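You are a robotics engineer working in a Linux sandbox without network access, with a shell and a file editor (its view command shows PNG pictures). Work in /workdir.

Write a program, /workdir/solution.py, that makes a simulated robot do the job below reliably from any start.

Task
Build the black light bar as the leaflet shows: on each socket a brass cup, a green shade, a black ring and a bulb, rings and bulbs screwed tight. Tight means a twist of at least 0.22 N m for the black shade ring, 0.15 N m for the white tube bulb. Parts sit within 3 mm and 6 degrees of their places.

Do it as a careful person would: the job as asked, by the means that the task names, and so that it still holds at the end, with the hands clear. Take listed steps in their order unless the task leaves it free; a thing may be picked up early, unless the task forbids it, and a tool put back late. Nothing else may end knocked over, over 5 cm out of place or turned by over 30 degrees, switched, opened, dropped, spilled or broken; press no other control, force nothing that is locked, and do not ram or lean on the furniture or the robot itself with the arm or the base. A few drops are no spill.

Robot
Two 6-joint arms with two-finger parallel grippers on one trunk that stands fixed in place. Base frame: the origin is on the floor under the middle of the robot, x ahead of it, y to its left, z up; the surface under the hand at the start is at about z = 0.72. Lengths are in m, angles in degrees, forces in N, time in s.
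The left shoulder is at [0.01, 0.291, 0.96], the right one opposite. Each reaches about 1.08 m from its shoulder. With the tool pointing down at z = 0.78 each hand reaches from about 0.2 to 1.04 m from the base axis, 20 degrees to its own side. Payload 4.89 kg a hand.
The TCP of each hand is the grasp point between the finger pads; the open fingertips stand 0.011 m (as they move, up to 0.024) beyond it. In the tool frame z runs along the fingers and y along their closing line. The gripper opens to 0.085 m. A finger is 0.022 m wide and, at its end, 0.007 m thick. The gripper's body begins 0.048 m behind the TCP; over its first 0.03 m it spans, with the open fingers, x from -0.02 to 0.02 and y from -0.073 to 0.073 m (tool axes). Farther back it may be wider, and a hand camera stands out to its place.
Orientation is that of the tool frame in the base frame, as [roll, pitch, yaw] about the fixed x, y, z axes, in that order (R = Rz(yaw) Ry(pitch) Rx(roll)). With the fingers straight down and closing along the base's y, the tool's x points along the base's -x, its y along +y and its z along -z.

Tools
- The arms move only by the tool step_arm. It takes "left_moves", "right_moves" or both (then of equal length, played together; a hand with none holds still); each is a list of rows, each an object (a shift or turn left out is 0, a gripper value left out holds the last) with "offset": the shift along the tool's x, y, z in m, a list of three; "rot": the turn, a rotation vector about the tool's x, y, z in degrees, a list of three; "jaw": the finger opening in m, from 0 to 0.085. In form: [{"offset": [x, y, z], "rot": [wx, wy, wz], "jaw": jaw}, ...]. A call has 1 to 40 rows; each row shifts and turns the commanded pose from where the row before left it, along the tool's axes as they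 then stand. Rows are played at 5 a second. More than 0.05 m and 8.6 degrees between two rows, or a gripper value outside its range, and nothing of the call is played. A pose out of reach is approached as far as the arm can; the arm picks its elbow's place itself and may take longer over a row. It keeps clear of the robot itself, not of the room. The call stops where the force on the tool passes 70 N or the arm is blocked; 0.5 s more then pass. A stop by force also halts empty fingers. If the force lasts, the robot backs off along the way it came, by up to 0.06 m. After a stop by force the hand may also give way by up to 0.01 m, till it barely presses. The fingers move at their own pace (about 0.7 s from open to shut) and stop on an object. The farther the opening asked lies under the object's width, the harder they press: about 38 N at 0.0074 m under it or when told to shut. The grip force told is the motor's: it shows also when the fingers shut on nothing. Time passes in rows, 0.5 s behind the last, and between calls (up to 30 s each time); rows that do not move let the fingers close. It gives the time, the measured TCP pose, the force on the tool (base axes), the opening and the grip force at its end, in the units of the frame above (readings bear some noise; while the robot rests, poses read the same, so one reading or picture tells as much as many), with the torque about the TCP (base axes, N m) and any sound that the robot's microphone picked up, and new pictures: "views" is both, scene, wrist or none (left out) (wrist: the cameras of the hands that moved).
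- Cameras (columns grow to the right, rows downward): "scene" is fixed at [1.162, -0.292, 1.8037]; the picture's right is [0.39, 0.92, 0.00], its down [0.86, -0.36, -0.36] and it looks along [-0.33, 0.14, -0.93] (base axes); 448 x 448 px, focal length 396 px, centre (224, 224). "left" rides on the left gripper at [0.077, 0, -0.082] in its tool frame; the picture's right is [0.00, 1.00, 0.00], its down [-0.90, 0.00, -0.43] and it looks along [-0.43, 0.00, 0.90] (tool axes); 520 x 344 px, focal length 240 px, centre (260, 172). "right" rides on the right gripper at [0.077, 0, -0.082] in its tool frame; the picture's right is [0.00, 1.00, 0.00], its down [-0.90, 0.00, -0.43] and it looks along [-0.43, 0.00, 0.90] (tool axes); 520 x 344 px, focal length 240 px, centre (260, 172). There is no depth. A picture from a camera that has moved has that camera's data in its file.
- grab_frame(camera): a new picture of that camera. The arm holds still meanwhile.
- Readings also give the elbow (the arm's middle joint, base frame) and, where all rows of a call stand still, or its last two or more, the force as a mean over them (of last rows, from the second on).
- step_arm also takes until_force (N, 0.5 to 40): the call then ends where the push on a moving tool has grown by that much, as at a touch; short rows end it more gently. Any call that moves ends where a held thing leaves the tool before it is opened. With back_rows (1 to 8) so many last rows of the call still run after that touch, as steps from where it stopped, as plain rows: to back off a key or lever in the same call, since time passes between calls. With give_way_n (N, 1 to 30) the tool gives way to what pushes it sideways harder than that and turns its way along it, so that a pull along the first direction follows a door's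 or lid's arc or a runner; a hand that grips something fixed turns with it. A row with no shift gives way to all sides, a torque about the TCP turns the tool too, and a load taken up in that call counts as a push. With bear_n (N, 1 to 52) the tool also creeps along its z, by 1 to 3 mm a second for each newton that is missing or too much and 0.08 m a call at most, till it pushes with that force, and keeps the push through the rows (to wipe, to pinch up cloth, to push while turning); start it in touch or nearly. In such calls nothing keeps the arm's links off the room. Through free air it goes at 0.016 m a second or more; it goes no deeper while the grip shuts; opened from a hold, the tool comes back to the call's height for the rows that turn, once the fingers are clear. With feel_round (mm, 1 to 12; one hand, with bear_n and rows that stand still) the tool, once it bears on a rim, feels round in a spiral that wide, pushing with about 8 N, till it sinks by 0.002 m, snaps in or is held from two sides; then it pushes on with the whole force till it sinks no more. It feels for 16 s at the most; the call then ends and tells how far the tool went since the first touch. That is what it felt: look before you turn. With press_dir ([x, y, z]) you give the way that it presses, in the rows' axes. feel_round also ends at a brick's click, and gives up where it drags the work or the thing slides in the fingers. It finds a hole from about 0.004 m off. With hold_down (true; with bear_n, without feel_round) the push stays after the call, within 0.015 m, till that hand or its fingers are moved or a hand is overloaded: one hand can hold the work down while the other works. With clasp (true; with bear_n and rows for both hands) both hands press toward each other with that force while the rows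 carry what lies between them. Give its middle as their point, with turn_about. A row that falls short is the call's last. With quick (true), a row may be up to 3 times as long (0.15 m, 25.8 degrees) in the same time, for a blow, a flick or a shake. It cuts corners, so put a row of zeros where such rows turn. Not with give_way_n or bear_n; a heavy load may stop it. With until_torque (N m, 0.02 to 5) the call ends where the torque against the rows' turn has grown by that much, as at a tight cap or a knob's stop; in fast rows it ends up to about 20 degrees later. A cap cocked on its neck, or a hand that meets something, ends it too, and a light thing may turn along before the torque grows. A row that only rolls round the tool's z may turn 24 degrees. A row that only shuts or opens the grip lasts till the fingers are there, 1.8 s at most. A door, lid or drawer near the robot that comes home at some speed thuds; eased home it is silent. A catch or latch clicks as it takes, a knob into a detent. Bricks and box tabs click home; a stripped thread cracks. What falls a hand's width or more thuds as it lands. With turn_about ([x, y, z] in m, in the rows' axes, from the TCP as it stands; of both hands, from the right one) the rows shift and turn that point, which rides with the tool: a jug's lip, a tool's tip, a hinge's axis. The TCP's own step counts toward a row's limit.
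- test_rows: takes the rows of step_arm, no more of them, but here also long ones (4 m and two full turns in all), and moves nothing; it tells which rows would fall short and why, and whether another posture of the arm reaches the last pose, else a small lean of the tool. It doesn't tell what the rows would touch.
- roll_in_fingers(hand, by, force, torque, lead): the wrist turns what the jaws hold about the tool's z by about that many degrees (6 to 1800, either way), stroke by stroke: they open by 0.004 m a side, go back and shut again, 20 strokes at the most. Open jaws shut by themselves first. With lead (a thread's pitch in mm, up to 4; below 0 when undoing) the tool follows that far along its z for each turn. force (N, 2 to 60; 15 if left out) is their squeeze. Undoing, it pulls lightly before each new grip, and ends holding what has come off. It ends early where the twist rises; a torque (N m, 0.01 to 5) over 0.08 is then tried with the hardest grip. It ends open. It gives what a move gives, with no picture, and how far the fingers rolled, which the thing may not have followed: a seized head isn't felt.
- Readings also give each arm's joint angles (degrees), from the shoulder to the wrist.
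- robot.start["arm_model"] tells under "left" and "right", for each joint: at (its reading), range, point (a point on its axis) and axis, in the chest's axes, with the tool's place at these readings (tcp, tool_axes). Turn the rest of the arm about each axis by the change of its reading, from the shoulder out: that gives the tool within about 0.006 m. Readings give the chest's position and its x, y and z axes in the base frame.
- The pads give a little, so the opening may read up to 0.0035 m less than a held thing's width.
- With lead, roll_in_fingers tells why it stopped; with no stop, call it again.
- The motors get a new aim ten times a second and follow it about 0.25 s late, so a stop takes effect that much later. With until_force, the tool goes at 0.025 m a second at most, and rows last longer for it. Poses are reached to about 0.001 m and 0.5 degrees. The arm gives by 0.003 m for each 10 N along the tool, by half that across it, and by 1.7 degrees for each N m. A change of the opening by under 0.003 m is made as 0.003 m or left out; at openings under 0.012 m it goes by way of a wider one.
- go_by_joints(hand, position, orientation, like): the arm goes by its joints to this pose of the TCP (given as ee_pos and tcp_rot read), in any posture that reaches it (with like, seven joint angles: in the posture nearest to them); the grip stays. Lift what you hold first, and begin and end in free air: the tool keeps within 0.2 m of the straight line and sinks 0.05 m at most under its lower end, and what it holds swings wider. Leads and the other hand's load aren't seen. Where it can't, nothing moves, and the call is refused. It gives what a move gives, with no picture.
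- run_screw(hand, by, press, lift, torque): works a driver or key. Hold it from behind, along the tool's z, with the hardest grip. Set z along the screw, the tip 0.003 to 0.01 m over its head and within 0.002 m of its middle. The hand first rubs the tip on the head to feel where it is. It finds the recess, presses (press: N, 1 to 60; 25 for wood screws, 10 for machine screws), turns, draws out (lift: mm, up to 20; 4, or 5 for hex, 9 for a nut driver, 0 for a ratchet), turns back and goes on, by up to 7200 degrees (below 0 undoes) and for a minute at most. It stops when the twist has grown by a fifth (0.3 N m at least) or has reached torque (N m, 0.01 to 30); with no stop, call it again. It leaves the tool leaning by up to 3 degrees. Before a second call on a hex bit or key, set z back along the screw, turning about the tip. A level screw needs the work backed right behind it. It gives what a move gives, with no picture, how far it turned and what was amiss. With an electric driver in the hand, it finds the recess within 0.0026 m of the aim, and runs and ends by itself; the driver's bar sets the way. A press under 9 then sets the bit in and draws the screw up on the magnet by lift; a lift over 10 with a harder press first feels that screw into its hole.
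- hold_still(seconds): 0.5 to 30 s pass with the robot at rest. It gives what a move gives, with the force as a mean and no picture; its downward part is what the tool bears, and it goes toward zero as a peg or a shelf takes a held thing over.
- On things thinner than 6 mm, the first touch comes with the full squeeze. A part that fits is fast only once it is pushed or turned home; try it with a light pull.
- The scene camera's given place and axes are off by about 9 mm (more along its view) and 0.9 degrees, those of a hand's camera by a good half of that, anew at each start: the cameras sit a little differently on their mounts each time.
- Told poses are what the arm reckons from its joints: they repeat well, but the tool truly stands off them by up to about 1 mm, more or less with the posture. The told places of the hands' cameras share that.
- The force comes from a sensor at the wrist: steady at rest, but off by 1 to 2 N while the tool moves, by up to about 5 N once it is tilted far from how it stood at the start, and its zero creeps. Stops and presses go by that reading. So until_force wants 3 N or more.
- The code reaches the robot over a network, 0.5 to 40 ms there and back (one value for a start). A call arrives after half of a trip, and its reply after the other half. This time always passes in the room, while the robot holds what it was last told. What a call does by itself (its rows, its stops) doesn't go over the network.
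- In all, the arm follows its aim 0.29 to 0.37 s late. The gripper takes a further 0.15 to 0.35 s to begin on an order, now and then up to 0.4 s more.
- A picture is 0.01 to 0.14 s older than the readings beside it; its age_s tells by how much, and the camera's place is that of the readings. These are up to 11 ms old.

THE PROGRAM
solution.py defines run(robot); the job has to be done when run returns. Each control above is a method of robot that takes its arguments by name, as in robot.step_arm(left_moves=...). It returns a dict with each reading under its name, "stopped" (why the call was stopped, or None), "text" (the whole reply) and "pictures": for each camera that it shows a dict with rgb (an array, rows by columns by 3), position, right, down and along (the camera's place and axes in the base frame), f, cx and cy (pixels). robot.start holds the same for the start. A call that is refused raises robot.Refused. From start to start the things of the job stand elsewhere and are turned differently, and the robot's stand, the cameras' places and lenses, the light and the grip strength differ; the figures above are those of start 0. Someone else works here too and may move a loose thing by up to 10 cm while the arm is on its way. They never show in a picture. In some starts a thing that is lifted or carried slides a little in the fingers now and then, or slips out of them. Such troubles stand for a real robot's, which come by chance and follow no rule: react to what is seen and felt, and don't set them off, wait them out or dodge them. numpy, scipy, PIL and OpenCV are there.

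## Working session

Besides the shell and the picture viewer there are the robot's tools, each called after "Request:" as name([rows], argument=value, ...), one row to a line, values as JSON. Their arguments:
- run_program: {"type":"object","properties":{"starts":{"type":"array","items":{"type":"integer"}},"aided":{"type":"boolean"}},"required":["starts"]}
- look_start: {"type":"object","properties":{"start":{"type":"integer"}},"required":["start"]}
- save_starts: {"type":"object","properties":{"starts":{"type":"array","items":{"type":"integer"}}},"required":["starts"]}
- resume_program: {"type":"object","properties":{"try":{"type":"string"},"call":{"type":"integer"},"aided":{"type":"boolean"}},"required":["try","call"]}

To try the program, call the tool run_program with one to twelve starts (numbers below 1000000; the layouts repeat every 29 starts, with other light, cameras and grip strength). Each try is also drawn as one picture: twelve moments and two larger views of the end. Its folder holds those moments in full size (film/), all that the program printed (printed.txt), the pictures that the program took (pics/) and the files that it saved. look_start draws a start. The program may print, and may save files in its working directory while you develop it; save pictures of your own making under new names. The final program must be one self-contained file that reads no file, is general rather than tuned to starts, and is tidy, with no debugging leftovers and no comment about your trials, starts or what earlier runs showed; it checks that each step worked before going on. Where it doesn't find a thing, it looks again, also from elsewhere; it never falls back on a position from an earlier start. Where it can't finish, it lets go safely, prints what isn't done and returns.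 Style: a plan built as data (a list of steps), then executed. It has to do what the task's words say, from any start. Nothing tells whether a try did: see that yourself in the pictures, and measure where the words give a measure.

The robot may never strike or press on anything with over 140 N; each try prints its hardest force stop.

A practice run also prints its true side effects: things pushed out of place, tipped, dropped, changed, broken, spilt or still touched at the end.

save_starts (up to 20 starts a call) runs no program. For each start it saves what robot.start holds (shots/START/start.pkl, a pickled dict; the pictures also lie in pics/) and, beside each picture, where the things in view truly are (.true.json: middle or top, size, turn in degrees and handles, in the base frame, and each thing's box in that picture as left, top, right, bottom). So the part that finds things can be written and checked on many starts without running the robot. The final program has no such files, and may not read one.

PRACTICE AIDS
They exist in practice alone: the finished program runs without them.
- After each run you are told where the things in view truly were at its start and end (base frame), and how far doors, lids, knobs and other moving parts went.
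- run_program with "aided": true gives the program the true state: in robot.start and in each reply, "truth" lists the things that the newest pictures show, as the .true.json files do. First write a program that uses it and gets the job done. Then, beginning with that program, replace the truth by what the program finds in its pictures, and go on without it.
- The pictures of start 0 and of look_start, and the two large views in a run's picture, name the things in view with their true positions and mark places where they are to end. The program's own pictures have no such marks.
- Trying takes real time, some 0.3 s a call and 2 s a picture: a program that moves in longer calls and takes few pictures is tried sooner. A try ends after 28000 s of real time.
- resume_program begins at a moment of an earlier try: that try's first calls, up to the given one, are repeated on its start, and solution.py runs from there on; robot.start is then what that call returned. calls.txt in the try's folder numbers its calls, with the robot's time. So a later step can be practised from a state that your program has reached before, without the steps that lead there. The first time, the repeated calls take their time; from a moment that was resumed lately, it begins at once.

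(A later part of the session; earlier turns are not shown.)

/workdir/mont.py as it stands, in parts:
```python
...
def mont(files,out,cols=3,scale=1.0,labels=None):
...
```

```bash
cd /workdir; cat src/f_survey.py
```

```text
# ---------------------------------------------------------------- finding the things

WORK_AREA = (0.7, 0.0), (0.45, 0.8)         # middle and half size of the floor plan that the arms can reach
# Where the right hand looks from, higher than anything on the table: its place, yaw and pitch. The left one mirrors it.
LOOKOUTS = (((0.45, -0.3, 1.3), 45, -20), ((0.55, -0.3, 1.3), 90, 0),
            ((0.65, -0.4, 1.18), 45, 20), ((0.65, -0.15, 1.3), 0, -20))


def find_bar(view, centre, half):
    """The bar is where three sockets stand in a row. Returns its agreement and the bar as it appears."""
    spots = patch(centre, half, KINDS["socket"].grid)
    sockets = [thing.pose[:3, 3] for _, thing in candidates([view], "socket", [STANDING], spots, [], 8)]
    found = []
    for a, b in combinations(sockets, 2):
        steps = np.linalg.norm(b - a) / (SOCKETS[1] - SOCKETS[0])
        for middle in [(a + b) / 2] if abs(steps - 2) < 0.15 else [a, b] if abs(steps - 1) < 0.08 else []:
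            bar = Thing("bar", shift(middle) @ turn(Z, np.degrees(np.arctan2(*(b - a)[1::-1]))))
            Fit({bar: ROUGHLY}).run([(view, bar)], [], 0.006)
            found.append((view.agreement(bar, [], 0.8), bar))
    return max(found, key=lambda pair: pair[0], default=(0.0, None))


def bar_sightings(views, centre, half):
    """The views that show the bar at about the same place, each with the bar as it appears there."""
    def near(bar):
        return [(view, other) for view, other in seen if np.linalg.norm((other.middle - bar.middle)[:2]) < 0.05]

    seen = []
    for view in views:
        agreement, bar = find_bar(view, centre, half)
        if agreement > SEEN:
            seen.append((view, bar))
        if agreement > SURE:
            centre, half = bar.middle, 0.2
    return max((near(bar) for _, bar in seen), key=len, default=[])


def like_bar(apparent, bar):
    """The pose of an apparent bar, turned end for end if it runs against the known one."""
    return apparent.pose @ turn(Z, 180 * (apparent.pose[:3, 0] @ bar.pose[:3, 0] < 0))


def on_table_top(pose):
    return shift(pose[:3, 3] * (1, 1, 0)) @ STANDING @ turn(Z, np.degrees(np.arctan2(*pose[1::-1, 0])))


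def find_more(views, kind, rests, spots, known, count):
    """Up to count things of a kind that the views show and that are not known yet, each with its agreement."""
    for thing in known:
        spots = spots[thing.distance(spots + place(rests[0], KINDS[kind].middle * Z)) > 0.008]
    found = candidates(views, kind, rests, spots, known, count)
    if kind == "bulb":
        for block, hole in product([thing for thing in known if thing.kind == "block"], BLOCK_HOLES):
            bulb = Thing(kind, block.pose @ shift((hole, 0, 0.004)))
            best = witnesses(views, bulb, known)
            snap(best, bulb, known, IN_BLOCK, 0.005)
            if not overlaps(bulb, known):
                found.append((accord(best, bulb, known, 0.6), bulb))
    return distinct(found)[:count]


class TableMap:
    """Where the views show bare table, on a grid that runs along and across the bar."""

    STEP = 0.01

    def __init__(self, views, bar, things):
        self.pose = bar.pose
        self.along, self.across = np.arange(-80, 81) * self.STEP, np.arange(-70, 71) * self.STEP
        grid = np.stack(np.meshgrid(self.along, self.across, [0.0], indexing="ij"), -1)[:, :, 0]
        self.points = place(self.pose, grid)
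        sample = bar.distance(self.points) < 0.12
        votes = np.zeros((2,) + sample.shape)
        for view in views:
            seen = view.shows(self.points.reshape(-1, 3), things, 0.008).reshape(sample.shape)
            colour = np.log(view.sample(cv2.GaussianBlur(view.rgb, (0, 0), 1.0), view.pixels(self.points)) + 8)
            if (seen & sample).sum() > 100:
                colour -= np.median(colour[seen & sample], axis=0)
                light = colour.mean(-1)
                tint = np.linalg.norm(colour - light[..., None], axis=-1)
                votes += seen, seen & (tint < 0.11) & (np.abs(light) < 0.8)
        self.seen, self.bare = cells = np.array([votes[0] > 0, votes[1] > 0.7 * votes[0]])
        self.sides = [self.edge(self.across, *cells[:, np.abs(self.along) < 0.45].sum(1), way) for way in (-1, 1)]
        self.within = (self.across > self.sides[0] + 0.025) & (self.across < self.sides[1] - 0.025)
        self.ends = [self.edge(self.along, *cells[..., self.within].sum(2), way) for way in (-1, 1)]

    def edge(self, places, seen, bare, way):
        """How far one way the table is seen to go: till strip after strip shows next to nothing of it."""
        order = np.flatnonzero((places * way > 0) & (seen >= 18))[::way]
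        if not len(order):
            raise Trouble("too little of the table is to be seen")
        gain = np.cumsum(np.minimum(bare[order] / seen[order] / 0.25 - 1, 1))
        going = np.logical_and.accumulate(np.maximum.accumulate(gain) - gain < 5)
        return places[order[gain[going].argmax()]] + way * self.STEP / 2

    def spots(self, step, inset):
        """Spots on the floor plan that lie this far inside the table's edges."""
        low, high = np.array([self.ends, self.sides]).T
        return place(self.pose, patch((low + high) / 2, (high - low) / 2 - inset, step)) * (1, 1, 0)

    def open_spots(self, step):
        """Spots on the table where a part could be, which leaves out the middle of any clutter."""
        spots = self.spots(step, 0.012)
        clutter = cv2.blur((self.seen & ~self.bare).astype(np.float32), (13, 13))
        cells = np.rint((local(self.pose, spots)[:, :2] - (self.along[0], self.across[0])) / self.STEP).astype(int)
        return spots[clutter[tuple(np.clip(cells, 0, np.array(clutter.shape) - 1).T)] < 0.62]

    def bounds(self, things, free):
        """Places to keep out of: a wall where the table isn't seen to go on, and whatever else stands beyond the job.

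        The free points are known to lie on this side of any wall."""
        def beyond(way, start, height):
            return Box((0.5, 2.0, height), self.pose @ shift((way * (start + 0.5), 0, 0)))

        boxes = []
        unknown = (self.seen & ~self.bare)[:, self.within].sum(1) >= 5
        unknown |= self.seen[:, self.within].mean(1) < 0.3
        for way, end in zip((-1, 1), self.ends):
            job = max(way * local(self.pose, thing.middle)[0] + min(KINDS[thing.kind].size, 0.06) for thing in things)
            clear = min(way * self.along[unknown & (way * self.along > job + 0.02)], default=0.8) - 0.015
            if way * end < self.along[-1] - 0.06:
                wall = max(way * end, job - 0.02, *(way * local(self.pose, free)[:, 0]))
                boxes.append(beyond(way, wall + 0.033, 2.0))
            if clear < way * end - 0.06:
                boxes += [beyond(way, clear, 0.1), beyond(way, clear + 0.17, 0.3)]
        return boxes


class Eyes:
    """Finds the things and keeps the room's record of them true."""

    def __init__(self, rig, room, hands):
        self.rig, self.room, self.hands = rig, room, hands
        self.views, self.sightings, self.phantoms = [], [], []
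        self.table, self.tours = None, 0

    def tour(self):
        """Take views of the whole table from the lookouts, turned a little differently each time."""
        self.views, aside = [], (0, -12, 8)[self.tours % 3]
        self.tours += 1
        for hand in self.hands:
            make_way(self.hands, None)
            for spot, yaw, pitch in LOOKOUTS:
                mirror = hand.arm.mirror
                tool = shift(spot * mirror) @ turn(Z, (yaw + aside) * mirror[1]) @ turn(Y, 180 + pitch)
                hand.sweep([hand.joints, hand.arm.joints(tool)])
                self.views.append(hand.look())
            hand.sweep([hand.joints, Arm.PARKED])

    def survey(self):
        """Find the bar, the leaflet, the bulb block, the edges of the table and the parts in the views of the tour."""
        seen = bar_sightings(self.views, *WORK_AREA)
        if len(seen) < 3:
            raise Trouble("the bar is nowhere to be seen")
        self.room.things, self.sightings = [Thing("bar", on_table_top(seen[0][1].pose))], []
        self.align(seen)
        self.find_furniture("leaflet", patch(self.room.bar.middle, 0.48, KINDS["leaflet"].grid))
        self.find_furniture("block", patch(self.room.bar.middle, 0.5, KINDS["block"].grid))
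        self.map_table()
        self.complete(self.views, SEEN + 0.1)
        self.map_table()

    def align(self, seen):
        """Fit the bar and the cameras' mounts to these further sightings of the bar and to the earlier ones."""
        bar = self.room.bar
        for view, apparent in seen:
            self.sightings.append(view.match(Thing("bar", like_bar(apparent, bar)), [], 2)._replace(thing=bar))
        for hand in self.hands:
            hand.mount.pose = np.eye(4)
        fit = Fit({bar: ON_TABLE._replace(shifts=(1, 1, 1e-4)), **{hand.mount: HAND_CAMERA for hand in self.hands}})
        for slack in (30, 5, 1):
            fit.solve(self.sightings, slack)
        fit.run([(match.view, bar) for match in self.sightings], [], 0.003)
        if np.median([match.view.agreement(bar, []) for match in self.sightings]) < SEEN:
            raise Trouble("the views of the sockets don't agree")

    def find_furniture(self, kind, spots):
        """Find the one thing of this kind anew; if the views don't show it, it is taken to be where it last was."""
        others = [thing for thing in self.room.things if thing.kind != kind]
        for agreement, thing in find_more(self.views, kind, usual_rests(kind), spots, others, 1):
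            if agreement > SEEN:
                self.room.things = others + [thing]
        if not self.room.all(kind):
            raise Trouble(f"the {kind} is nowhere to be seen")

    def map_table(self):
        self.table = TableMap(self.views, self.room.bar, self.room.things)
        parked = np.concatenate([centres + side * radii[:, None] * Y
                                 for centres, radii in self.room.idle.values() for side in (-1, 1)])
        self.room.bounds = self.table.bounds(self.room.things, parked)
        self.room.spots = self.table.spots(0.02, 0.075)

    def calibrate(self, planner):
        """Learn exactly how the hand cameras sit by looking at the sockets from close by and from several sides."""
        seen = []
        for hand in self.hands:
            views = [self.look_from(hand, tool) for tool in planner.calibration_views(hand)]
            close = bar_sightings(views, self.room.bar.middle, 0.23)
            if len(close) < 4 or np.linalg.norm((close[0][1].middle - self.room.bar.middle)[:2]) > 0.05:
                raise Trouble(f"the {hand.side} camera saw too little of the sockets")
            seen += close
        self.align(seen)
        self.room.doubt = 0.0

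    def missing(self):
        return [kind for kind in ("shade", "bulb", "cup", "ring") if len(self.room.all(kind)) < len(SOCKETS)]

    def complete(self, views, least, fallen=False, near=None):
        """Add the missing parts that these views show; only a look from near by may overrule an earlier one."""
        things = self.room.things
        for kind in self.missing():
            spots = self.table.open_spots(KINDS[kind].grid)
            if near is not None:
                spots = spots[np.linalg.norm(spots[:, :2] - near[:2], axis=1) < 0.2]
            count = len(SOCKETS) - len(self.room.all(kind)) + len(self.phantoms)
            found = find_more(views, kind, usual_rests(kind), spots, things, count)
            if fallen and kind in SLEEVES:
                found += find_more(views, kind, yawed(kind, lying(kind), 180), spots, things, count)
            for agreement, thing in sorted(found, key=lambda pair: -pair[0]):
                fooled = near is None and any(np.linalg.norm(thing.middle - spot) < 0.02 for spot in self.phantoms)
                if agreement > least and kind in self.missing() and not fooled and not overlaps(thing, things):
                    things.append(thing)

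    def refit(self, views, thing, least):
        """Bring a thing on the table to where the views show it, if that is near by; returns whether it is."""
        in_block = thing.kind == "bulb" and thing.axis[2] > 0.8
        freedom = IN_BLOCK._replace(shifts=(0.01, 0.01, 1e-4)) if in_block else ON_TABLE
        agreement, pose = locate(views, thing, self.room.without(thing), freedom, nudges(0.006, 0.012))
        if agreement > least:
            thing.pose = pose
        thing.proven |= agreement > GOOD
        return agreement > least

    def in_sight(self, views, thing):
        return any(view.share(thing, self.room.things) > 0.5 for view in views)

    def look_from(self, hand, tool):
        make_way(self.hands, hand)
        hand.travel(tool)
        return hand.look()

    def look_round(self, view, target):
        """Refit a part and its neighbours from a close view; those that have gone are sought near by."""
        things = self.room.things
        near = [thing for thing in self.room.on_table() + self.room.all("block")
                if thing is target or thing.distance(target.middle) < 0.1 and self.in_sight([view], thing)]
        for thing in near:
            least = 0.2 if thing is not target else LIKELY if thing.dim else SEEN
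            if not self.refit([view], thing, least) and thing.kind in PARTS:
                things.remove(thing)
                self.complete([view], GOOD, near=target.middle)
                if thing.kind in self.missing() and thing is target:
                    self.phantoms.append(thing.middle)
                    raise Trouble(f"a {thing.kind} is not where it was thought to be")
                if thing.kind in self.missing():
                    things.append(thing)

    def take_stock(self, planner):
        """Bring the record up to date with the views of the tour, and look closely at what they leave in doubt."""
        views = self.views
        if self.refit_bar(views) < LIKELY:
            self.seek_bar(views)
        for thing in self.room.all("leaflet") + self.room.all("block"):
            if not self.refit(views, thing, SEEN):
                self.find_furniture(thing.kind, patch(thing.middle, 0.15, KINDS[thing.kind].grid))
        for thing in self.room.on_table():
            if self.in_sight(views, thing) and not self.refit(views, thing, LIKELY):
                self.room.things.remove(thing)
        self.complete(views, SEEN + 0.1)
        self.complete(views, SEEN + 0.1, fallen=True)
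        self.seek_on_sockets(planner)
        self.seek(planner)
        self.complete(views, LIKELY, fallen=True)
        if self.missing():
            raise Trouble(f"a {self.missing()[0]} is nowhere to be seen")
        self.map_table()
        for thing in self.room.on_table():
            if thing in self.room.things and not thing.proven and not (self.refit(views, thing, GOOD) and thing.proven):
                vantage = planner.vantage(self.hands, thing.middle, 0.25)
                if not vantage:
                    self.room.things.remove(thing)
                    self.phantoms.append(thing.middle)
                    raise Trouble(f"what looks like a {thing.kind} lies out of reach")
                self.look_round(self.look_from(*vantage), thing)

    def seek(self, planner):
        """Seek the missing parts from near by: all over the table and, failing that, on and against other things."""
        views = []
        for spot in sorted(self.table.spots(0.2, 0.1), key=lambda spot: np.linalg.norm(spot - self.room.bar.middle)):
            vantage = self.missing() and planner.vantage(self.hands, spot + TABLE * Z)
            if vantage:
                views.append(self.look_from(*vantage))
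                self.complete(views[-1:], SEEN + 0.1, fallen=True, near=spot)
        for kind in self.missing():
            agreement, thing = find_propped(views, kind, self.table.spots(KINDS[kind].grid, 0.01), self.room.things)
            if agreement > SEEN + 0.05:
                self.room.things.append(thing)

    def seek_on_sockets(self, planner):
        for kind in self.missing():
            for socket in self.room.open_to(Thing(kind, STANDING)):
                thing = Thing(kind, self.room.seat(socket, SOCKET_TOP), socket=socket)
                if kind in self.missing():
                    self.room.things.append(thing)
                    if not self.inspect(thing, [], self.hands, planner):
                        self.room.things.remove(thing)

    def seek_bar(self, views):
        """Find the bar anew after it has been shifted."""
        seen = bar_sightings(views, self.room.bar.middle, 0.3)
        if len(seen) >= 3:
            self.room.move_bar(on_table_top(like_bar(seen[0][1], self.room.bar)))
            self.refit_bar(views)

    def refit_bar(self, views):
        """Bring the bar, with what is on it, to where the views show it; returns the agreement."""
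        bar = self.room.bar
        agreement, pose = locate(views, bar, self.room.without(bar), NEARLY_FIXED, nudges(0.005), 0.05)
        if agreement > LIKELY:
            self.room.move_bar(pose)
        return agreement

    def refit_hold(self, view, hand):
        """See how the part sits in the fingers, between which it may have slid; returns the agreement."""
        thing, axes = hand.held, hand.pose[:3, :3]
        turns = 4 if thing.kind == "shade" else 0.7, 1.5 if thing.kind == "bulb" else 5, 0.7
        freedom = Freedom((0.004, 0.0005, 0.004), turns, axes)
        slides = shift([length * way @ axes[:, [0, 2, 1]].T for length in (0.005, 0.01) for way in COMPASS])
        agreement, pose = locate([view], thing, self.room.without(thing), freedom, slides, enough=0.87, toll=8)
        if agreement > LIKELY:
            thing.pose, hand.hold = pose, np.linalg.inv(pose) @ hand.pose
        return agreement

    def seating(self, views, thing):
        """How well, and in what pose, views show a part on its socket: on the axis or, failing that, hung up askew."""
        def fitted(pose, freedom, reach):
            guess = Thing(thing.kind, pose)
            Fit({guess: freedom}).run([(view, guess) for view in views], others, reach)
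            return accord(views, guess, others), guess.pose

        part, others, top = PARTS[thing.kind], self.room.without(thing), self.room.seat(thing.socket, SOCKET_TOP)
        heights = {part.set_down, part.home, SOCKET_TOP}
        fits = [fitted(self.room.seat(thing.socket, height), ON_SOCKET, 0.004) for height in heights]
        if max(agreement for agreement, _ in fits) < SURE and len(views) > 1 and thing.kind in SLEEVES:
            for off, way in product((0.006, 0.018), COMPASS):
                askew = shift(off * way) @ about(top[:3, 3], turn(np.cross(Z, way), 29)) @ top @ shift(-0.008 * Z)
                fits.append(fitted(askew, ANYHOW, 0.006))
        possible = [fit for fit in fits if fit[1][2, 3] > TABLE + part.home - SEAT_SLACK]
        return max(possible, key=lambda fit: fit[0], default=(0.0, thing.pose))

    def inspect(self, thing, views, hands, planner):
        """See how a part sits on its socket, from a second side if in doubt; returns whether it is there."""
        def sits():
            return gap(seat, pose)[0] < SEAT_SLACK and angle(pose[:3, 2], Z) < 10

        seat = self.room.seat(thing.socket, PARTS[thing.kind].set_down)
        agreement, pose = self.seating(views, thing) if views else (0.0, seat)
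        for _ in range(2 - len(views)):
            vantage = not (agreement > SURE and sits()) and planner.vantage(hands, thing.middle, 0.2, *views)
            if vantage:
                views = views + [self.look_from(*vantage)]
                agreement, pose = self.seating(views, thing)
        if agreement > SEEN + 0.05:
            thing.seated, thing.pose = sits(), seat if sits() else pose
        return agreement > SEEN + 0.05
```

```bash
cd /workdir; cat src/g_job.py
```

```text
# -------------------------------------------------------------------------- the job

class Job:
    """The steps of the job. Each checks its own result, raises Trouble if it isn't right, and may be tried again."""

    def __init__(self, robot):
        model, chest = robot.start["arm_model"], robot.start["chest position"]
        arms = [Arm(side, np.add(model[side]["point"][0], chest)) for side in ("left", "right")]
        self.rig, self.room = Rig(robot), Room(arms)
        self.hands = [Hand(self.rig, self.room, arm) for arm in arms]
        self.eyes, self.planner = Eyes(self.rig, self.room, self.hands), Planner(self.room)

    def hand_of(self, arm):
        """The hand of an arm, the other arm having made way for it."""
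        hand = self.hands[self.room.arms.index(arm)]
        make_way(self.hands, hand)
        return hand

    def clear_view(self):
        parked = Arm.PARKED
        for hand in self.hands:
            rise = hand.arm.tool(parked)[2, 3] - hand.pose[2, 3]
            hand.line(shift(max(rise, 0) * Z) @ hand.pose)
            hand.sweep([hand.joints, parked])

    def tour(self):
        self.eyes.tour()

    def survey(self):
        self.eyes.survey()

    def calibrate(self):
        self.eyes.calibrate(self.planner)

    def take_stock(self):
        self.eyes.take_stock(self.planner)

    def make_room(self):
        """Move the parts that would be out of reach behind the shades."""
        for _ in range(2 * len(SOCKETS)):
            move = self.planner.early_move()
            if not move:
                return
            self.carry(move)

    def fit(self, kind, count):
        """Bring parts of a kind to the sockets until this many sit there."""
        for _ in range(8):
            if len(self.room.seated(kind)) >= count:
                return
            self.carry(self.planner.next_move(kind))
        raise Trouble(f"no {kind} got to its socket")

    def screw(self, kind, count):
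        """Screw parts of a kind down until this many are tight; one whose thread doesn't take is set on anew."""
        for _ in range(5):
            self.fit(kind, count)
            slack = [thing for thing in self.room.seated(kind) if not thing.tight]
            if not slack:
                return
            self.tighten(slack[0])
        raise Trouble(f"the {kind} doesn't get tight")

    def carry(self, move):
        """Make one carry, unless a close look at the part shows that it has to be planned anew."""
        hand, before = self.hand_of(move.arm), move.thing.pose
        hand.set_jaw(move.grasp.opening)
        hand.travel(self.planner.part_view(hand, table_tracks(move.pick[None])[0, -1], move.thing))
        self.eyes.look_round(hand.look(), move.thing)
        still_there = move.thing in self.room.things and gap(before, move.thing.pose)[0] < 0.015
        move = still_there and self.planner.kept(move, before)
        if move:
            self.take(hand, move)
            if move.socket is None:
                self.put_down(hand, move.drop)
            else:
                self.put_on(hand, move.socket, move.drop)

    def take(self, hand, move):
        thing, (pick, _, near, hover) = move.thing, table_tracks(move.pick[None])[0]
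        if gap(hand.pose, hover)[0] > 0.02:
            hand.travel(hover)
        hand.line(near)
        hand.reach_down(pick, thing)
        hand.grip(thing, move.grasp, pick)
        if thing.socket is not None and not self.draw_off(hand):
            self.leave(hand, thing.socket)
            thing.seated |= thing.kind in SCREWING
            raise Trouble(f"the {thing.kind} holds fast on its socket")
        thing.socket, thing.rolled = None, 0.0
        hand.line(hover, 0.01)

    def put_down(self, hand, drop):
        """Lay the held part on the table."""
        thing = hand.held
        drop, near, _, hover = table_tracks(drop[None])[0]
        hand.travel(hover)
        hand.line(near, 0.01)
        hand.feel(shift(-0.003 * Z) @ drop, 5)
        hand.release(hand.grasp.opening)
        thing.pose = resting(thing)
        hand.line(hover, 0.01)

    def put_on(self, hand, socket, drop):
        """Set the held part on a socket, let go, and see that it sits there.

        A bulb that sinks past the mouth of the thread would only spin there, so it is taken on to another socket."""
        thing = hand.held
        while self.set_on(hand, socket, drop) < -SEAT_SLACK and thing.kind == "bulb":
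            thing.refused.add(socket)
            untried = [other for other in self.room.open_to(thing) if other not in thing.refused]
            goal = self.planner.best_socket(hand.arm, thing, hand.hold, untried)
            if not goal or not self.draw_off(hand):
                break
            socket, drop, _ = goal
        self.leave(hand, socket)

    def set_on(self, hand, socket, drop):
        """Bring the held part down on a socket by sight and by feel; returns how far over its seat it stops."""
        thing = hand.held
        for miss in (0, 0.004, -0.004):     # a part may slide unseen along the camera's line of sight
            hand.travel(self.planner.socket_view(hand, socket_tracks(thing.kind, drop[None])[0, -1], socket))
            view = hand.look()
            self.eyes.refit_hold(view, hand)
            if self.eyes.refit_bar([view]) < LIKELY:
                raise Trouble("the socket is not where it was")
            cost, drop = self.planner.set_on(hand.arm, thing, hand.hold, socket, like=drop)
            if not np.isfinite(cost):
                raise Trouble(f"the {thing.kind} has shifted too far in the fingers")
            aim = shift(miss * unit(np.cross(drop[:3, 1], Z))) @ drop
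            hand.travel(socket_tracks(thing.kind, aim[None])[0, -1])
            if self.insert(hand, aim) or not self.draw_off(hand):
                return hand.pose[2, 3] - drop[2, 3]
        raise Trouble(f"the {thing.kind} doesn't go onto its socket")

    def insert(self, hand, drop):
        """Lower the held part till it bears, feeling for the opening if it stops short; returns whether it is in."""
        depth = SOCKET_TOP - PARTS[hand.held.kind].set_down
        hand.line(shift((depth + 0.006) * Z) @ drop, 0.005)
        for force in (6, 9):
            hand.feel(shift((drop[2, 3] - 0.009 - hand.pose[2, 3]) * Z) @ hand.pose, force)
            if hand.pose[2, 3] - drop[2, 3] < 0.003:
                return True
        felt = hand.play([Hand.STILL] * 5, bear_n=8, feel_round=5, press_dir=(-hand.pose[2, :3]).tolist())["stopped"]
        short = hand.pose[2, 3] - drop[2, 3]
        hand.line(shift(0.003 * Z) @ hand.pose)     # this takes the push off
        return short < (depth - 0.005 if "held from two sides" in (felt or "") else 0.004)

    def clear_of_socket(self, hand, thing):
        """The pose over the hand's present one at which a part's foot would be well over the socket."""
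        return shift(max(TABLE + SOCKET_TOP + 0.015 - thing.pose[2, 3], 0.02) * Z) @ hand.pose

    def draw_off(self, hand):
        """Lift the held part off a socket with a pull that is too light to lift the bar; returns whether it comes."""
        return not hand.feel(self.clear_of_socket(hand, hand.held), 6)

    def leave(self, hand, socket):
        """Let go of the part on a socket and look at it. One that doesn't sit right stays loose, to be taken again."""
        thing, part = hand.held, PARTS[hand.held.kind]
        hand.release(release_opening(thing.kind))
        thing.pose, thing.socket = self.room.seat(socket, part.set_down), socket
        hand.line(self.clear_of_socket(hand, thing), 0.008)
        if not self.eyes.inspect(thing, [hand.look()], [hand], self.planner):
            self.room.things.remove(thing)
            raise Trouble(f"the {thing.kind} is not on its socket")
        if thing.pose[2, 3] < TABLE + part.set_down - SEAT_SLACK:
            self.room.note_refusal(thing)

    def tighten(self, thing):
        """Screw a part down until the twist rises. One that jams before the end of its thread is undone again."""
        part, hand = PARTS[thing.kind], self.reach_over(thing)
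        fast = self.roll(hand, thing)
        jammed = fast and thing.rolled < 0.7 * part.thread
        if jammed:
            self.rig.call("roll_in_fingers", hand=hand.side, by=-thing.rolled - 360, force=30, lead=-part.pitch)
            hand.set_jaw(part.width + 0.01)
            thing.pose = self.room.seat(thing.socket, part.set_down)
        elif not fast:
            self.room.note_refusal(thing)
        thing.tight = thing.seated = fast and not jammed
        hand.line(shift(0.044 * Z) @ hand.pose, 0.008)

    def reach_over(self, thing):
        """Put open fingers round a part on its socket from above; returns the hand."""
        arm, tool = self.planner.over_socket(thing)
        hand = self.hand_of(arm)
        hand.set_jaw(PARTS[thing.kind].width + 0.01)
        hand.travel(shift(0.035 * Z) @ tool)
        hand.line(shift(0.025 * Z) @ tool, 0.008)
        hand.reach_down(tool, thing)
        return hand

    def roll(self, hand, thing):
        """Turn a part till it withstands its twist twice running; returns False if it goes on turning instead."""
        part = PARTS[thing.kind]
        for _ in range(8):
            reply = self.rig.call("roll_in_fingers", hand=hand.side, by=max(1.1 * part.thread - thing.rolled, 300),
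                                  force=18, torque=part.twist, lead=part.pitch)
            stop, rolled = reply["stopped"], reply.get("fingers rolled", 0.0)
            if stop and "torque asked for" not in stop:
                raise Trouble(f"screwing the {thing.kind} stopped: {stop}")
            thing.rolled += rolled
            height = part.set_down - part.pitch * thing.rolled / 360_000
            thing.pose = self.room.seat(thing.socket, max(height, part.home))
            if stop and rolled < 40:
                return True
            if not stop and thing.rolled > 1.3 * part.thread:
                break
        return False

    def withdraw(self):
        for hand in self.hands:
            hand.park()

    def let_go(self):
        """After trouble: get the fingers clear, and lay down what they hold."""
        for hand in self.hands:
            if not hand.held:
                hand.set_jaw(min(hand.opening + 0.004, 0.085))
            hand.back_off()
            if hand.held:
                self.eyes.refit_hold(hand.look(), hand)
                holds = hand.grasp._replace(pose=hand.hold), hand.grasp
                self.put_down(hand, self.planner.set_down(hand.arm, hand.held, holds))

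    def recover(self):
        self.let_go()
        self.tour()
        if self.room.doubt:
            self.survey()
        else:
            self.take_stock()


def resting(thing):
    """The pose in which a part that is let go just over the table comes to rest."""
    spot = shift(thing.middle * (1, 1, 0))
    if thing.axis[2] > 0.8:
        return spot @ STANDING
    return spot @ turn(Z, np.degrees(np.arctan2(thing.axis[1], thing.axis[0]))) @ lying(thing.kind)


class Step(NamedTuple):
    title: str
    action: object
    arguments: tuple = ()


def build_plan():
    """The leaflet's order: all cups, all shades, the rings, the bulbs."""
    plan = [Step("raise the arms", Job.clear_view),
            Step("look the table over", Job.tour),
            Step("find the bar and the parts", Job.survey),
            Step("calibrate the cameras", Job.calibrate),
            Step("make sure of every part", Job.take_stock)]
    for kind, part in PARTS.items():
        if kind == "shade":
            plan.append(Step("move the parts that the shades would shut in", Job.make_room))
        for count, which in enumerate(("first", "second", "third"), 1):
            plan.append(Step(f"put on the {which} {kind}", Job.fit, (kind, count)))
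            if part.pitch:
                plan.append(Step(f"screw the {which} {kind} tight", Job.screw, (kind, count)))
    return plan + [Step("move the hands clear", Job.withdraw)]


def attempt(job, step, tries=7):
    """Do a step, recovering from trouble between tries; returns whether it is done."""
    for number in range(tries):
        try:
            if number:
                job.recover()
            step.action(job, *step.arguments)
            return True
        except Exception as trouble:     # whatever it is, the hands must not be left as they are
            print(f"Trouble with '{step.title}': {trouble}.")
    return False


def run(robot):
    job, plan = Job(robot), build_plan()
    for index, step in enumerate(plan):
        if not attempt(job, step):
            for action in (job.let_go, job.withdraw):
                try:
                    action()
                except Exception as trouble:
                    print(f"While letting go: {trouble}.")
            print("Not done: " + "; ".join(left.title for left in plan[index:]) + ".")
            return
    print("The light bar is built.")
```

```bash
cd /workdir; ls runs/049_start1066/pics | grep png | tr '\n' ' '; cat hooks/dev.py; cat mont.py
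```

```text
000_left.png 000_right.png 000_scene.png 008_left.png 010_left.png 013_left.png 016_left.png 020_right.png 023_right.png 025_right.png 028_right.png 034_left.png 037_left.png 039_left.png 043_left.png 045_left.png 048_left.png 053_right.png 055_right.png 058_right.png 060_right.png 063_right.png 065_right.png 068_right.png 072_right.png 080_right.png 087_right.png 090_right.png 098_right.png 105_right.png 108_right.png 115_right.png 123_right.png 127_right.png 142_right.png 149_right.png 156_right.png 159_right.png 165_left.png 167_left.png 169_left.png 171_left.png 175_right.png 177_right.png 179_right.png 181_right.png 186_right.png 193_right.png 200_right.png 203_right.png 210_right.png 216_right.png 221_right.png 228_right.png 235_right.png 246_right.png 254_right.png 260_right.png 271_right.png 278_right.png 284_right.png 297_right.png 304_right.png 311_right.png 326_left.png 333_left.png 340_left.png 343_left.png 348_left.png 350_left.png 352_left.png 354_left.png 357_right.png 359_right.png 362_right.png 364_right.png 367_right.png 370_left.png 374_right.png 376_right.png 378_right.png 380_right.png 382_right.png 384_right.png 386_right.png 389_left.png 393_right.png 395_right.png 397_right.png 400_left.png 403_right.png 406_left.png 408_left.png 410_left.png 412_left.png 417_right.png 419_right.png 426_left.png 428_left.png 430_left.png 432_left.png 436_right.png 438_right.png 440_right.png 442_right.png 445_right.png 448_left.png 452_right.png 454_right.png 456_right.png 458_right.png 460_right.png 462_right.png 464_right.png 467_left.png 470_right.png 473_left.png 477_right.png 480_left.png 483_right.png 486_left.png 488_left.png 490_left.png 492_left.png 496_right.png 498_right.png 507_left.png 509_left.png 511_left.png 513_left.png 516_right.png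 518_right.png 520_right.png 522_right.png 527_right.png 534_left.png 536_left.png 538_left.png 540_left.png 543_right.png 545_right.png 547_right.png 549_right.png 552_right.png 556_left.png 559_right.png 561_right.png 563_right.png 565_right.png 567_right.png 569_right.png 571_right.png 574_left.png 577_right.png 579_right.png 581_right.png 583_right.png 587_right.png 590_left.png 592_left.png 594_left.png 596_left.png 601_right.png 603_right.png 610_left.png 612_left.png 614_left.png 616_left.png 619_right.png 621_right.png 624_right.png 626_right.png 629_right.png 632_left.png 635_right.png 637_right.png 639_right.png 641_right.png 643_right.png 645_right.png 647_right.png 651_left.png 654_right.png 656_right.png 658_right.png 661_left.png 664_right.png 667_left.png 669_left.png 671_left.png 673_left.png 678_right.png 680_right.png 688_left.png 690_left.png 692_left.png 694_left.png 697_right.png 699_right.png 701_right.png 703_right.png 706_right.png 709_left.png 712_right.png 715_right.png 717_right.png 719_right.png 721_right.png 723_right.png 725_right.png 728_left.png 731_right.png 734_left.png 737_right.png 740_left.png 743_right.png 746_left.png 748_left.png 750_left.png 752_left.png 758_right.png 760_right.png # development hook: logs to log.txt, pickles views; never part of the final program
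import pickle,time,functools,sys
np.set_printoptions(precision=4,suppress=True,linewidth=200)
_LOG=open('log.txt','w');_T0=time.time();_S={'truth':[],'n':0,'job':None,'pic':0}
_NAMES={'brass socket cup':'cup','green enamel shade':'shade','black shade ring':'ring','white tube bulb':'bulb','bulb block':'block','leaflet':'leaflet','black light bar':'bar'}
def log(*a):
    j=_S['job'];print(f"[{_S['n']} {j.rig.readings.get('time_s',0):.0f}s/{time.time()-_T0:.0f}]",*a,file=_LOG,flush=True)
def terr(t):
    c=[x for x in _S['truth'] if _NAMES.get(x['name'])==t.kind]
    if not c: return '-'
    x=min(c,key=lambda x:np.linalg.norm(np.array(x['centre'])-t.middle))
    return f"{np.round((t.middle-x['centre'])*1000,1)} tilt {angle(t.axis,Z):.0f}/{x['tilt']}"
_call=Rig.call
def call(self,control,**kw):
    r=_call(self,control,**kw);_S['n']+=1
    if r.get('pictures'):
        _S['truth']=r.get('truth',[]);_S['lastpics']=r['pictures']
    if r['stopped'] or control=='roll_in_fingers' or 'sound' in str(r.keys()) or 'leant' in str(r.keys()):
        s=kw.get('hand') or ('left' if 'left_moves' in kw else 'right')
        log('   ',control,{k:v for k,v in kw.items() if not k.endswith('moves') and k!='press_dir'},(r['stopped'] or '').replace('the force on the tool changed by as much as was asked','TOUCH').split('; the commanded')[0],r.get(s+'_ee_pos'),r.get(s+'_tcp_rot'),'F',r.get(s+'_wrist_force'),'jaw',r.get(s+'_opening'),{k:v for k,v in r.items() if not k.startswith(('left','right','chest','pictures','text','truth','time_s','stopped'))})
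    return r
Rig.call=call
_vinit=View.__init__
def vinit(self,picture,mount,shields):
    _vinit(self,picture,mount,shields);j=_S['job'];self.n=_S['n']
    pickle.dump(dict(picture=picture,mount=mount.pose,shields=shields,truth=_S['truth'],things=[(t.kind,t.pose,t.socket) for t in j.room.things],state=[dict(vars(t)) for t in j.room.things],
        hands=[(h.side,h.pose,h.opening,h.held and j.room.things.index(h.held),h.hold) for h in j.hands]),open(f"view{_S['n']:04d}.pkl",'wb'))
View.__init__=vinit
_jinit=Job.__init__
def jinit(self,robot): _jinit(self,robot);_S['job']=self
Job.__init__=jinit
def wrap(cls,name,after):
    f=getattr(cls,name)
    @functools.wraps(f)
    def g(*a,**k):
        r=f(*a,**k);after(r,*a,**k);return r
    setattr(cls,name,g)
def _room(r,e,*a):
    for m in [h.mount for h in e.hands]: log('   mount',m.pose[:3,3]*1000,Rotation.from_matrix(m.pose[:3,:3]).as_rotvec(degrees=True))
    log('   bar',e.room.bar.middle,len(e.sightings))
def _stock(r,e,p):
    log('   stock',' '.join(f'{t.kind}({t.middle[0]:.3f},{t.middle[1]:.3f}){accord(witnesses(e.views,t,e.room.without(t)),t,e.room.without(t)):.2f}' for t in e.room.things if t.socket is None))
    log('   table',np.round(e.table.sides,2),np.round(e.table.ends,2),[(round(float(b.pose[1,3]),2),float(b.half[2])) for b in e.room.bounds],'phantoms',e.phantoms)
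wrap(Eyes,'survey',_room);wrap(Eyes,'calibrate',_room);wrap(Eyes,'take_stock',_stock)
wrap(Job,'tighten',lambda r,j,t:log('    TIGHT' if t.tight else '    NOTTIGHT',t.kind,t.socket,t.rolled))
wrap(Eyes,'refit',lambda r,e,v,t,l:(len(v)==1 or not r) and log('    refit',len(v),t.kind,r,f'{v[0].agreement(t,e.room.things):.2f}',t.middle,terr(t)))
wrap(Eyes,'refit_bar',lambda r,e,v:log('    bar',f'{r:.2f}',e.room.bar.middle,f'{np.degrees(np.arctan2(*e.room.bar.pose[1::-1,0])):.2f}'))
def _hold(r,e,v,h):
    nom=Thing(h.held.kind,h.pose@np.linalg.inv(_S['hold0']))
    log('    hold',h.held.kind,f'{r:.2f}','slide',(h.held.middle-nom.middle)@h.pose[:3,:3]*1000,f'{angle(h.held.axis,nom.axis):.1f}deg','err',terr(h.held))
wrap(Eyes,'refit_hold',_hold)
wrap(Eyes,'seating',lambda r,e,v,t:log('    seating',t.kind,t.socket,f'{r[0]:.2f} {r[1][2,3]-TABLE:.4f}',terr(Thing(t.kind,r[1]))))
wrap(Planner,'next_move',lambda m,*a:log('  move',m.thing.kind,m.thing.middle,m.arm.side,f'cost {m.cost:.1f} pitch {angle(m.pick[:3,2],-Z):.0f} open {m.grasp.opening:.3f} socket',m.socket))
wrap(Planner,'early_move',lambda m,*a:m and log('  early',m.thing.kind,m.thing.middle,m.arm.side,f'cost {m.cost:.1f}',m.drop[:3,3]))
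wrap(Hand,'grip',lambda r,h,t,g,p:(log('    grip',h.opening),_S.update(hold0=h.hold)))
wrap(Planner,"part_view",lambda r,p,h,hv,t:gap(r,hv)[0]>0 and log("    peek",(r-hv)[:3,3],h.sight(hv).share(t,p.room.things),h.sight(r).share(t,p.room.things)))
wrap(Job,'draw_off',lambda r,j,h:log('    draw_off',r))
wrap(Job,'insert',lambda r,j,h,d:log('    insert',r,(h.pose[:3,3]-d[:3,3])*1000,h.reading('wrist_force')))
_attempt=attempt
def attempt(job,step,tries=7):
    log(step.title);return _attempt(job,step,tries)
_print=print
def print(*a,**k):
    if not k: log('!!!',*a)
    if sys.exc_info()[0] not in (None,Trouble):
        import traceback;log(traceback.format_exc());_print(traceback.format_exc())
    _print(*a,**k)
import sys,cv2,numpy as np
def mont(files,out,cols=3,scale=1.0,labels=None):
    ims=[cv2.imread(f) if isinstance(f,str) else f for f in files]
    ims=[cv2.resize(i,None,fx=scale,fy=scale,interpolation=cv2.INTER_CUBIC) for i in ims]
    h=max(i.shape[0] for i in ims);w=max(i.shape[1] for i in ims)
    rows=(len(ims)+cols-1)//cols
    M=np.zeros((rows*h,cols*w,3),np.uint8)
    for k,i in enumerate(ims):
        i=i.copy()
        if labels: cv2.putText(i,str(labels[k]),(4,16),0,0.55,(0,255,255),2)
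        M[k//cols*h:k//cols*h+i.shape[0],k%cols*w:k%cols*w+i.shape[1]]=i
    cv2.imwrite(out,M)
```

View /workdir/runs/049_start1066/film.png

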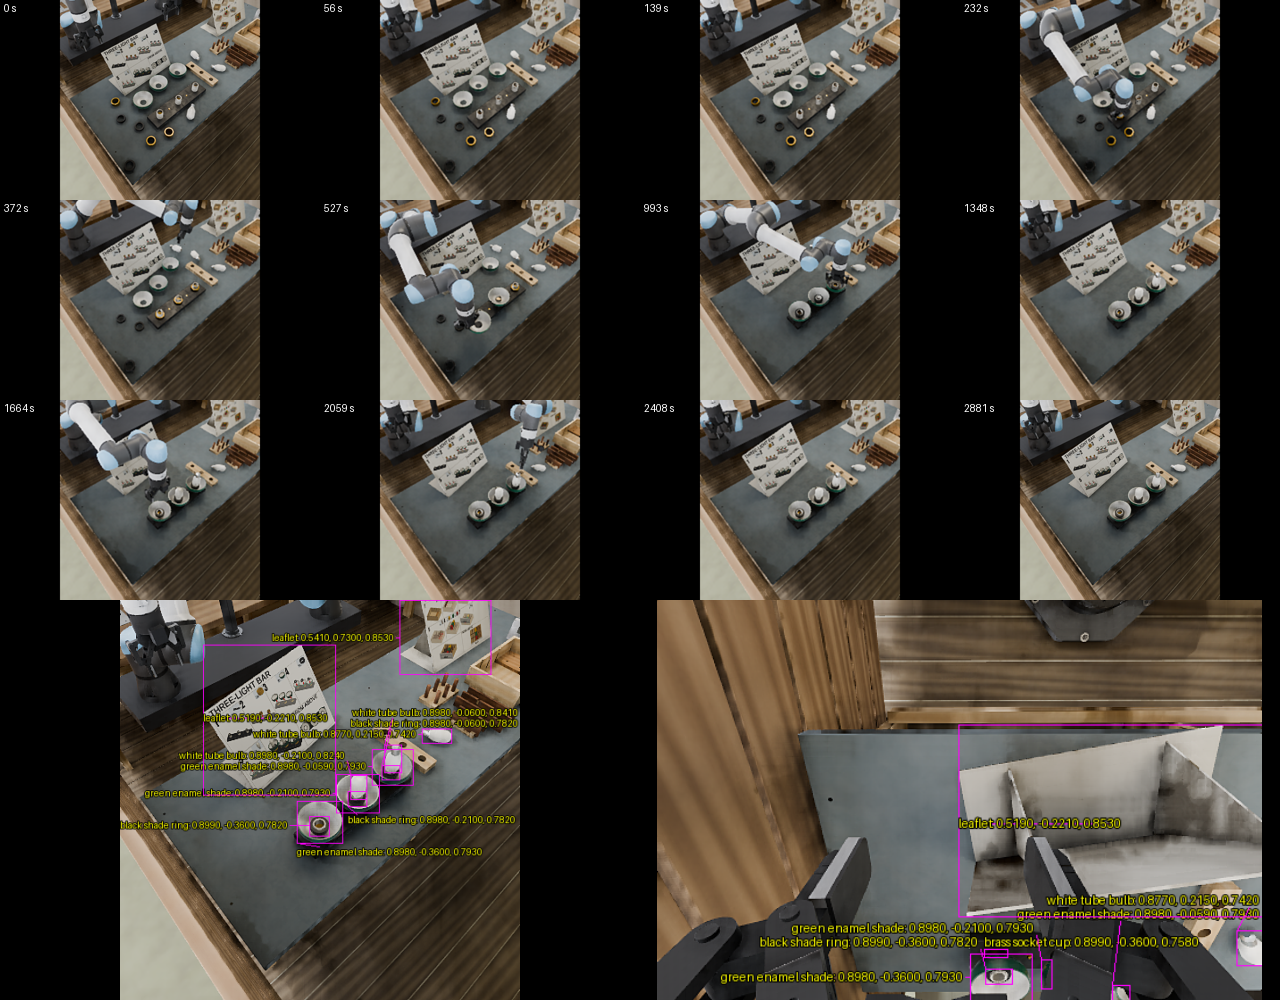

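```bash
cd /workdir; python3 -c "
from mont import mont
d='runs/049_start1066/pics/'
f=['326_left','333_left','340_left','343_left','367_right','370_left']
mont([d+x+'.png' for x in f],'v/a.png',cols=2,scale=1.5,labels=f)"; cat runs/049_start1066/pics/340_left.json
```

```text
{"position": [0.8492, -0.0653, 0.9801], "right": [0.1027, -0.9947, 0.0049], "down": [-0.7876, -0.0843, -0.6103], "along": [0.6075, 0.0588, -0.7922], "f": 240.2, "cx": 260.0, "cy": 172.0, "age_s": 0.033}
```

View /workdir/v/a.png

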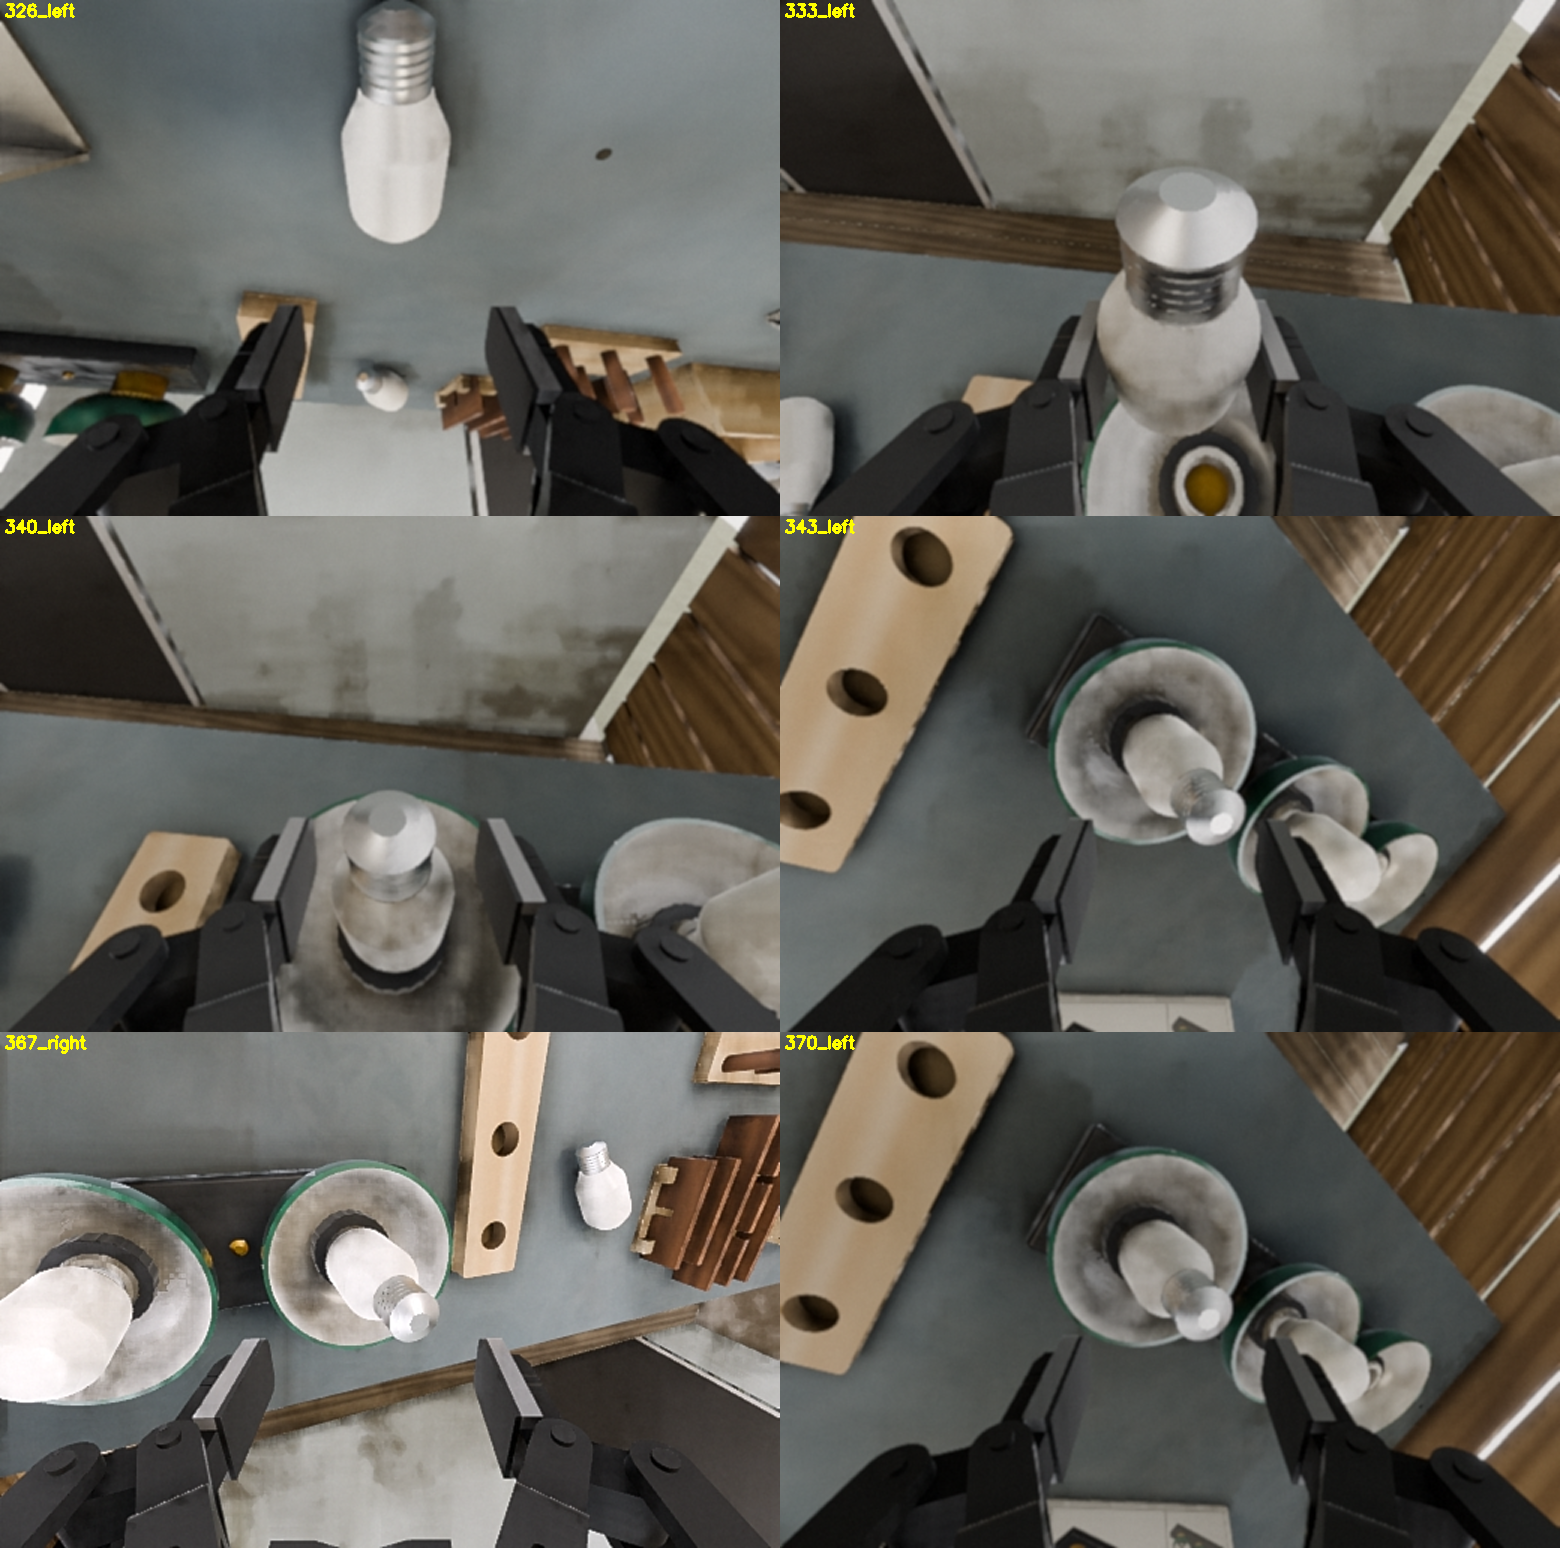

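```bash
cd /workdir; cat vw.py; cat ed.py; ls runs | tail -80 | tr '\n' ' '; echo; grep -h "hold bulb" runs/04[2345]_*/log.txt | awk '{print $5}' | sort -n | head -30 | tr '\n' ' '; echo; grep -h "refit 1 bulb" runs/04[2345]_*/log.txt | awk '{print $7}' | sort -n | head -40 | tr '\n' ' '
```

```text
# load pickled views of a run
import pickle,glob,sys,re
from world import *
from mont import mont
def rundir(r):
    a=str(r).split("_");return glob.glob(f"/workdir/runs/{int(a[0]):03d}_start"+(a[1] if a[1:] else "*"))[0]
def load(r,n,mount=None):
    d=pickle.load(open(f'{rundir(r)}/view{n:04d}.pkl','rb'))
    v=View(d['picture'],mount or Mount(d['mount']),d['shields']);v.n=n;v.d=d
    v.things=[Thing(k,p,socket=s) for k,p,s in d['things']]
    return v
def nums(r): return sorted(int(re.findall(r'(\d+)\.pkl',f)[0]) for f in glob.glob(f'{rundir(r)}/view*.pkl'))
def raw(v,scale=1): return cv2.resize(np.asarray(v.d['picture']['rgb'],np.uint8)[...,::-1],None,fx=scale,fy=scale,interpolation=cv2.INTER_CUBIC)
def crop(im,v,p,half,scale):
    c=((v.pixels(p)+.5)*scale).astype(int);h=half*scale
    return cv2.copyMakeBorder(im,h,h,h,h,cv2.BORDER_CONSTANT)[max(c[1],0):max(c[1],0)+2*h,max(c[0],0):max(c[0],0)+2*h]
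if __name__=='__main__':
    r=sys.argv[1];ns=[int(a) for a in sys.argv[2:] if a.isdigit()];sc=2 if len(ns)<=2 else 1
    vs=[load(r,n) for n in ns]
    mont([raw(v,sc) if 'raw' in sys.argv else draw(v,v.things,sc) for v in vs],'v/a.png',1 if sc==2 else 3 if len(ns)>4 else 2,labels=ns)
def sub(f,a,b):
    s=open(f).read();assert s.count(a)==1,(f,a,s.count(a));open(f,'w').write(s.replace(a,b))
def between(f,a,b,new):
    s=open(f).read();i=s.index(a);j=s.index(b,i) if b else len(s);open(f,'w').write(s[:i]+new+s[j:])
A,B,C,D,H,F,G=['src/'+n+'.py' for n in ('a_shapes','b_arm','c_plan','d_vision','e_hand','f_survey','g_job')]
041_start329 041_start330 041_start332 041_start333 041_start336 041_start340 041_start343 042_start1015 042_start1016 042_start1017 042_start1018 042_start1019 042_start1020 042_start1021 042_start1022 042_start1023 042_start1024 042_start1025 042_start1026 043_start360 043_start361 043_start362 043_start363 043_start364 043_start365 043_start366 043_start367 043_start368 043_start369 043_start370 043_start371 044_start1027 044_start1028 044_start1029 044_start1030 044_start1031 044_start1032 044_start1033 044_start1034 044_start1035 044_start1036 044_start1037 044_start1038 045_start1039 045_start1040 045_start1041 045_start1042 045_start1043 045_start1044 045_start1045 045_start1046 045_start1048 045_start1049 045_start1050 046_start1051 046_start1052 046_start1053 046_start1054 046_start1055 046_start1056 046_start1057 046_start1058 046_start1059 046_start1060 046_start1061 046_start1062 047_start1059 048_start1059 049_start1063 049_start1064 049_start1065 049_start1066 049_start1067 049_start1068 049_start1069 049_start1070 049_start1071 049_start1072 049_start1073 049_start1076 
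0.30 0.54 0.55 0.56 0.56 0.57 0.59 0.59 0.61 0.63 0.65 0.65 0.65 0.66 0.66 0.66 0.67 0.67 0.67 0.68 0.68 0.69 0.69 0.69 0.69 0.71 0.71 0.71 0.72 0.72 
0.64 0.64 0.64 0.65 0.66 0.66 0.67 0.67 0.67 0.68 0.68 0.68 0.68 0.69 0.69 0.69 0.69 0.69 0.69 0.69 0.69 0.69 0.69 0.69 0.70 0.70 0.70 0.70 0.70 0.70 0.70 0.70 0.70 0.71 0.71 0.71 0.71 0.72 0.72 0.72 
```

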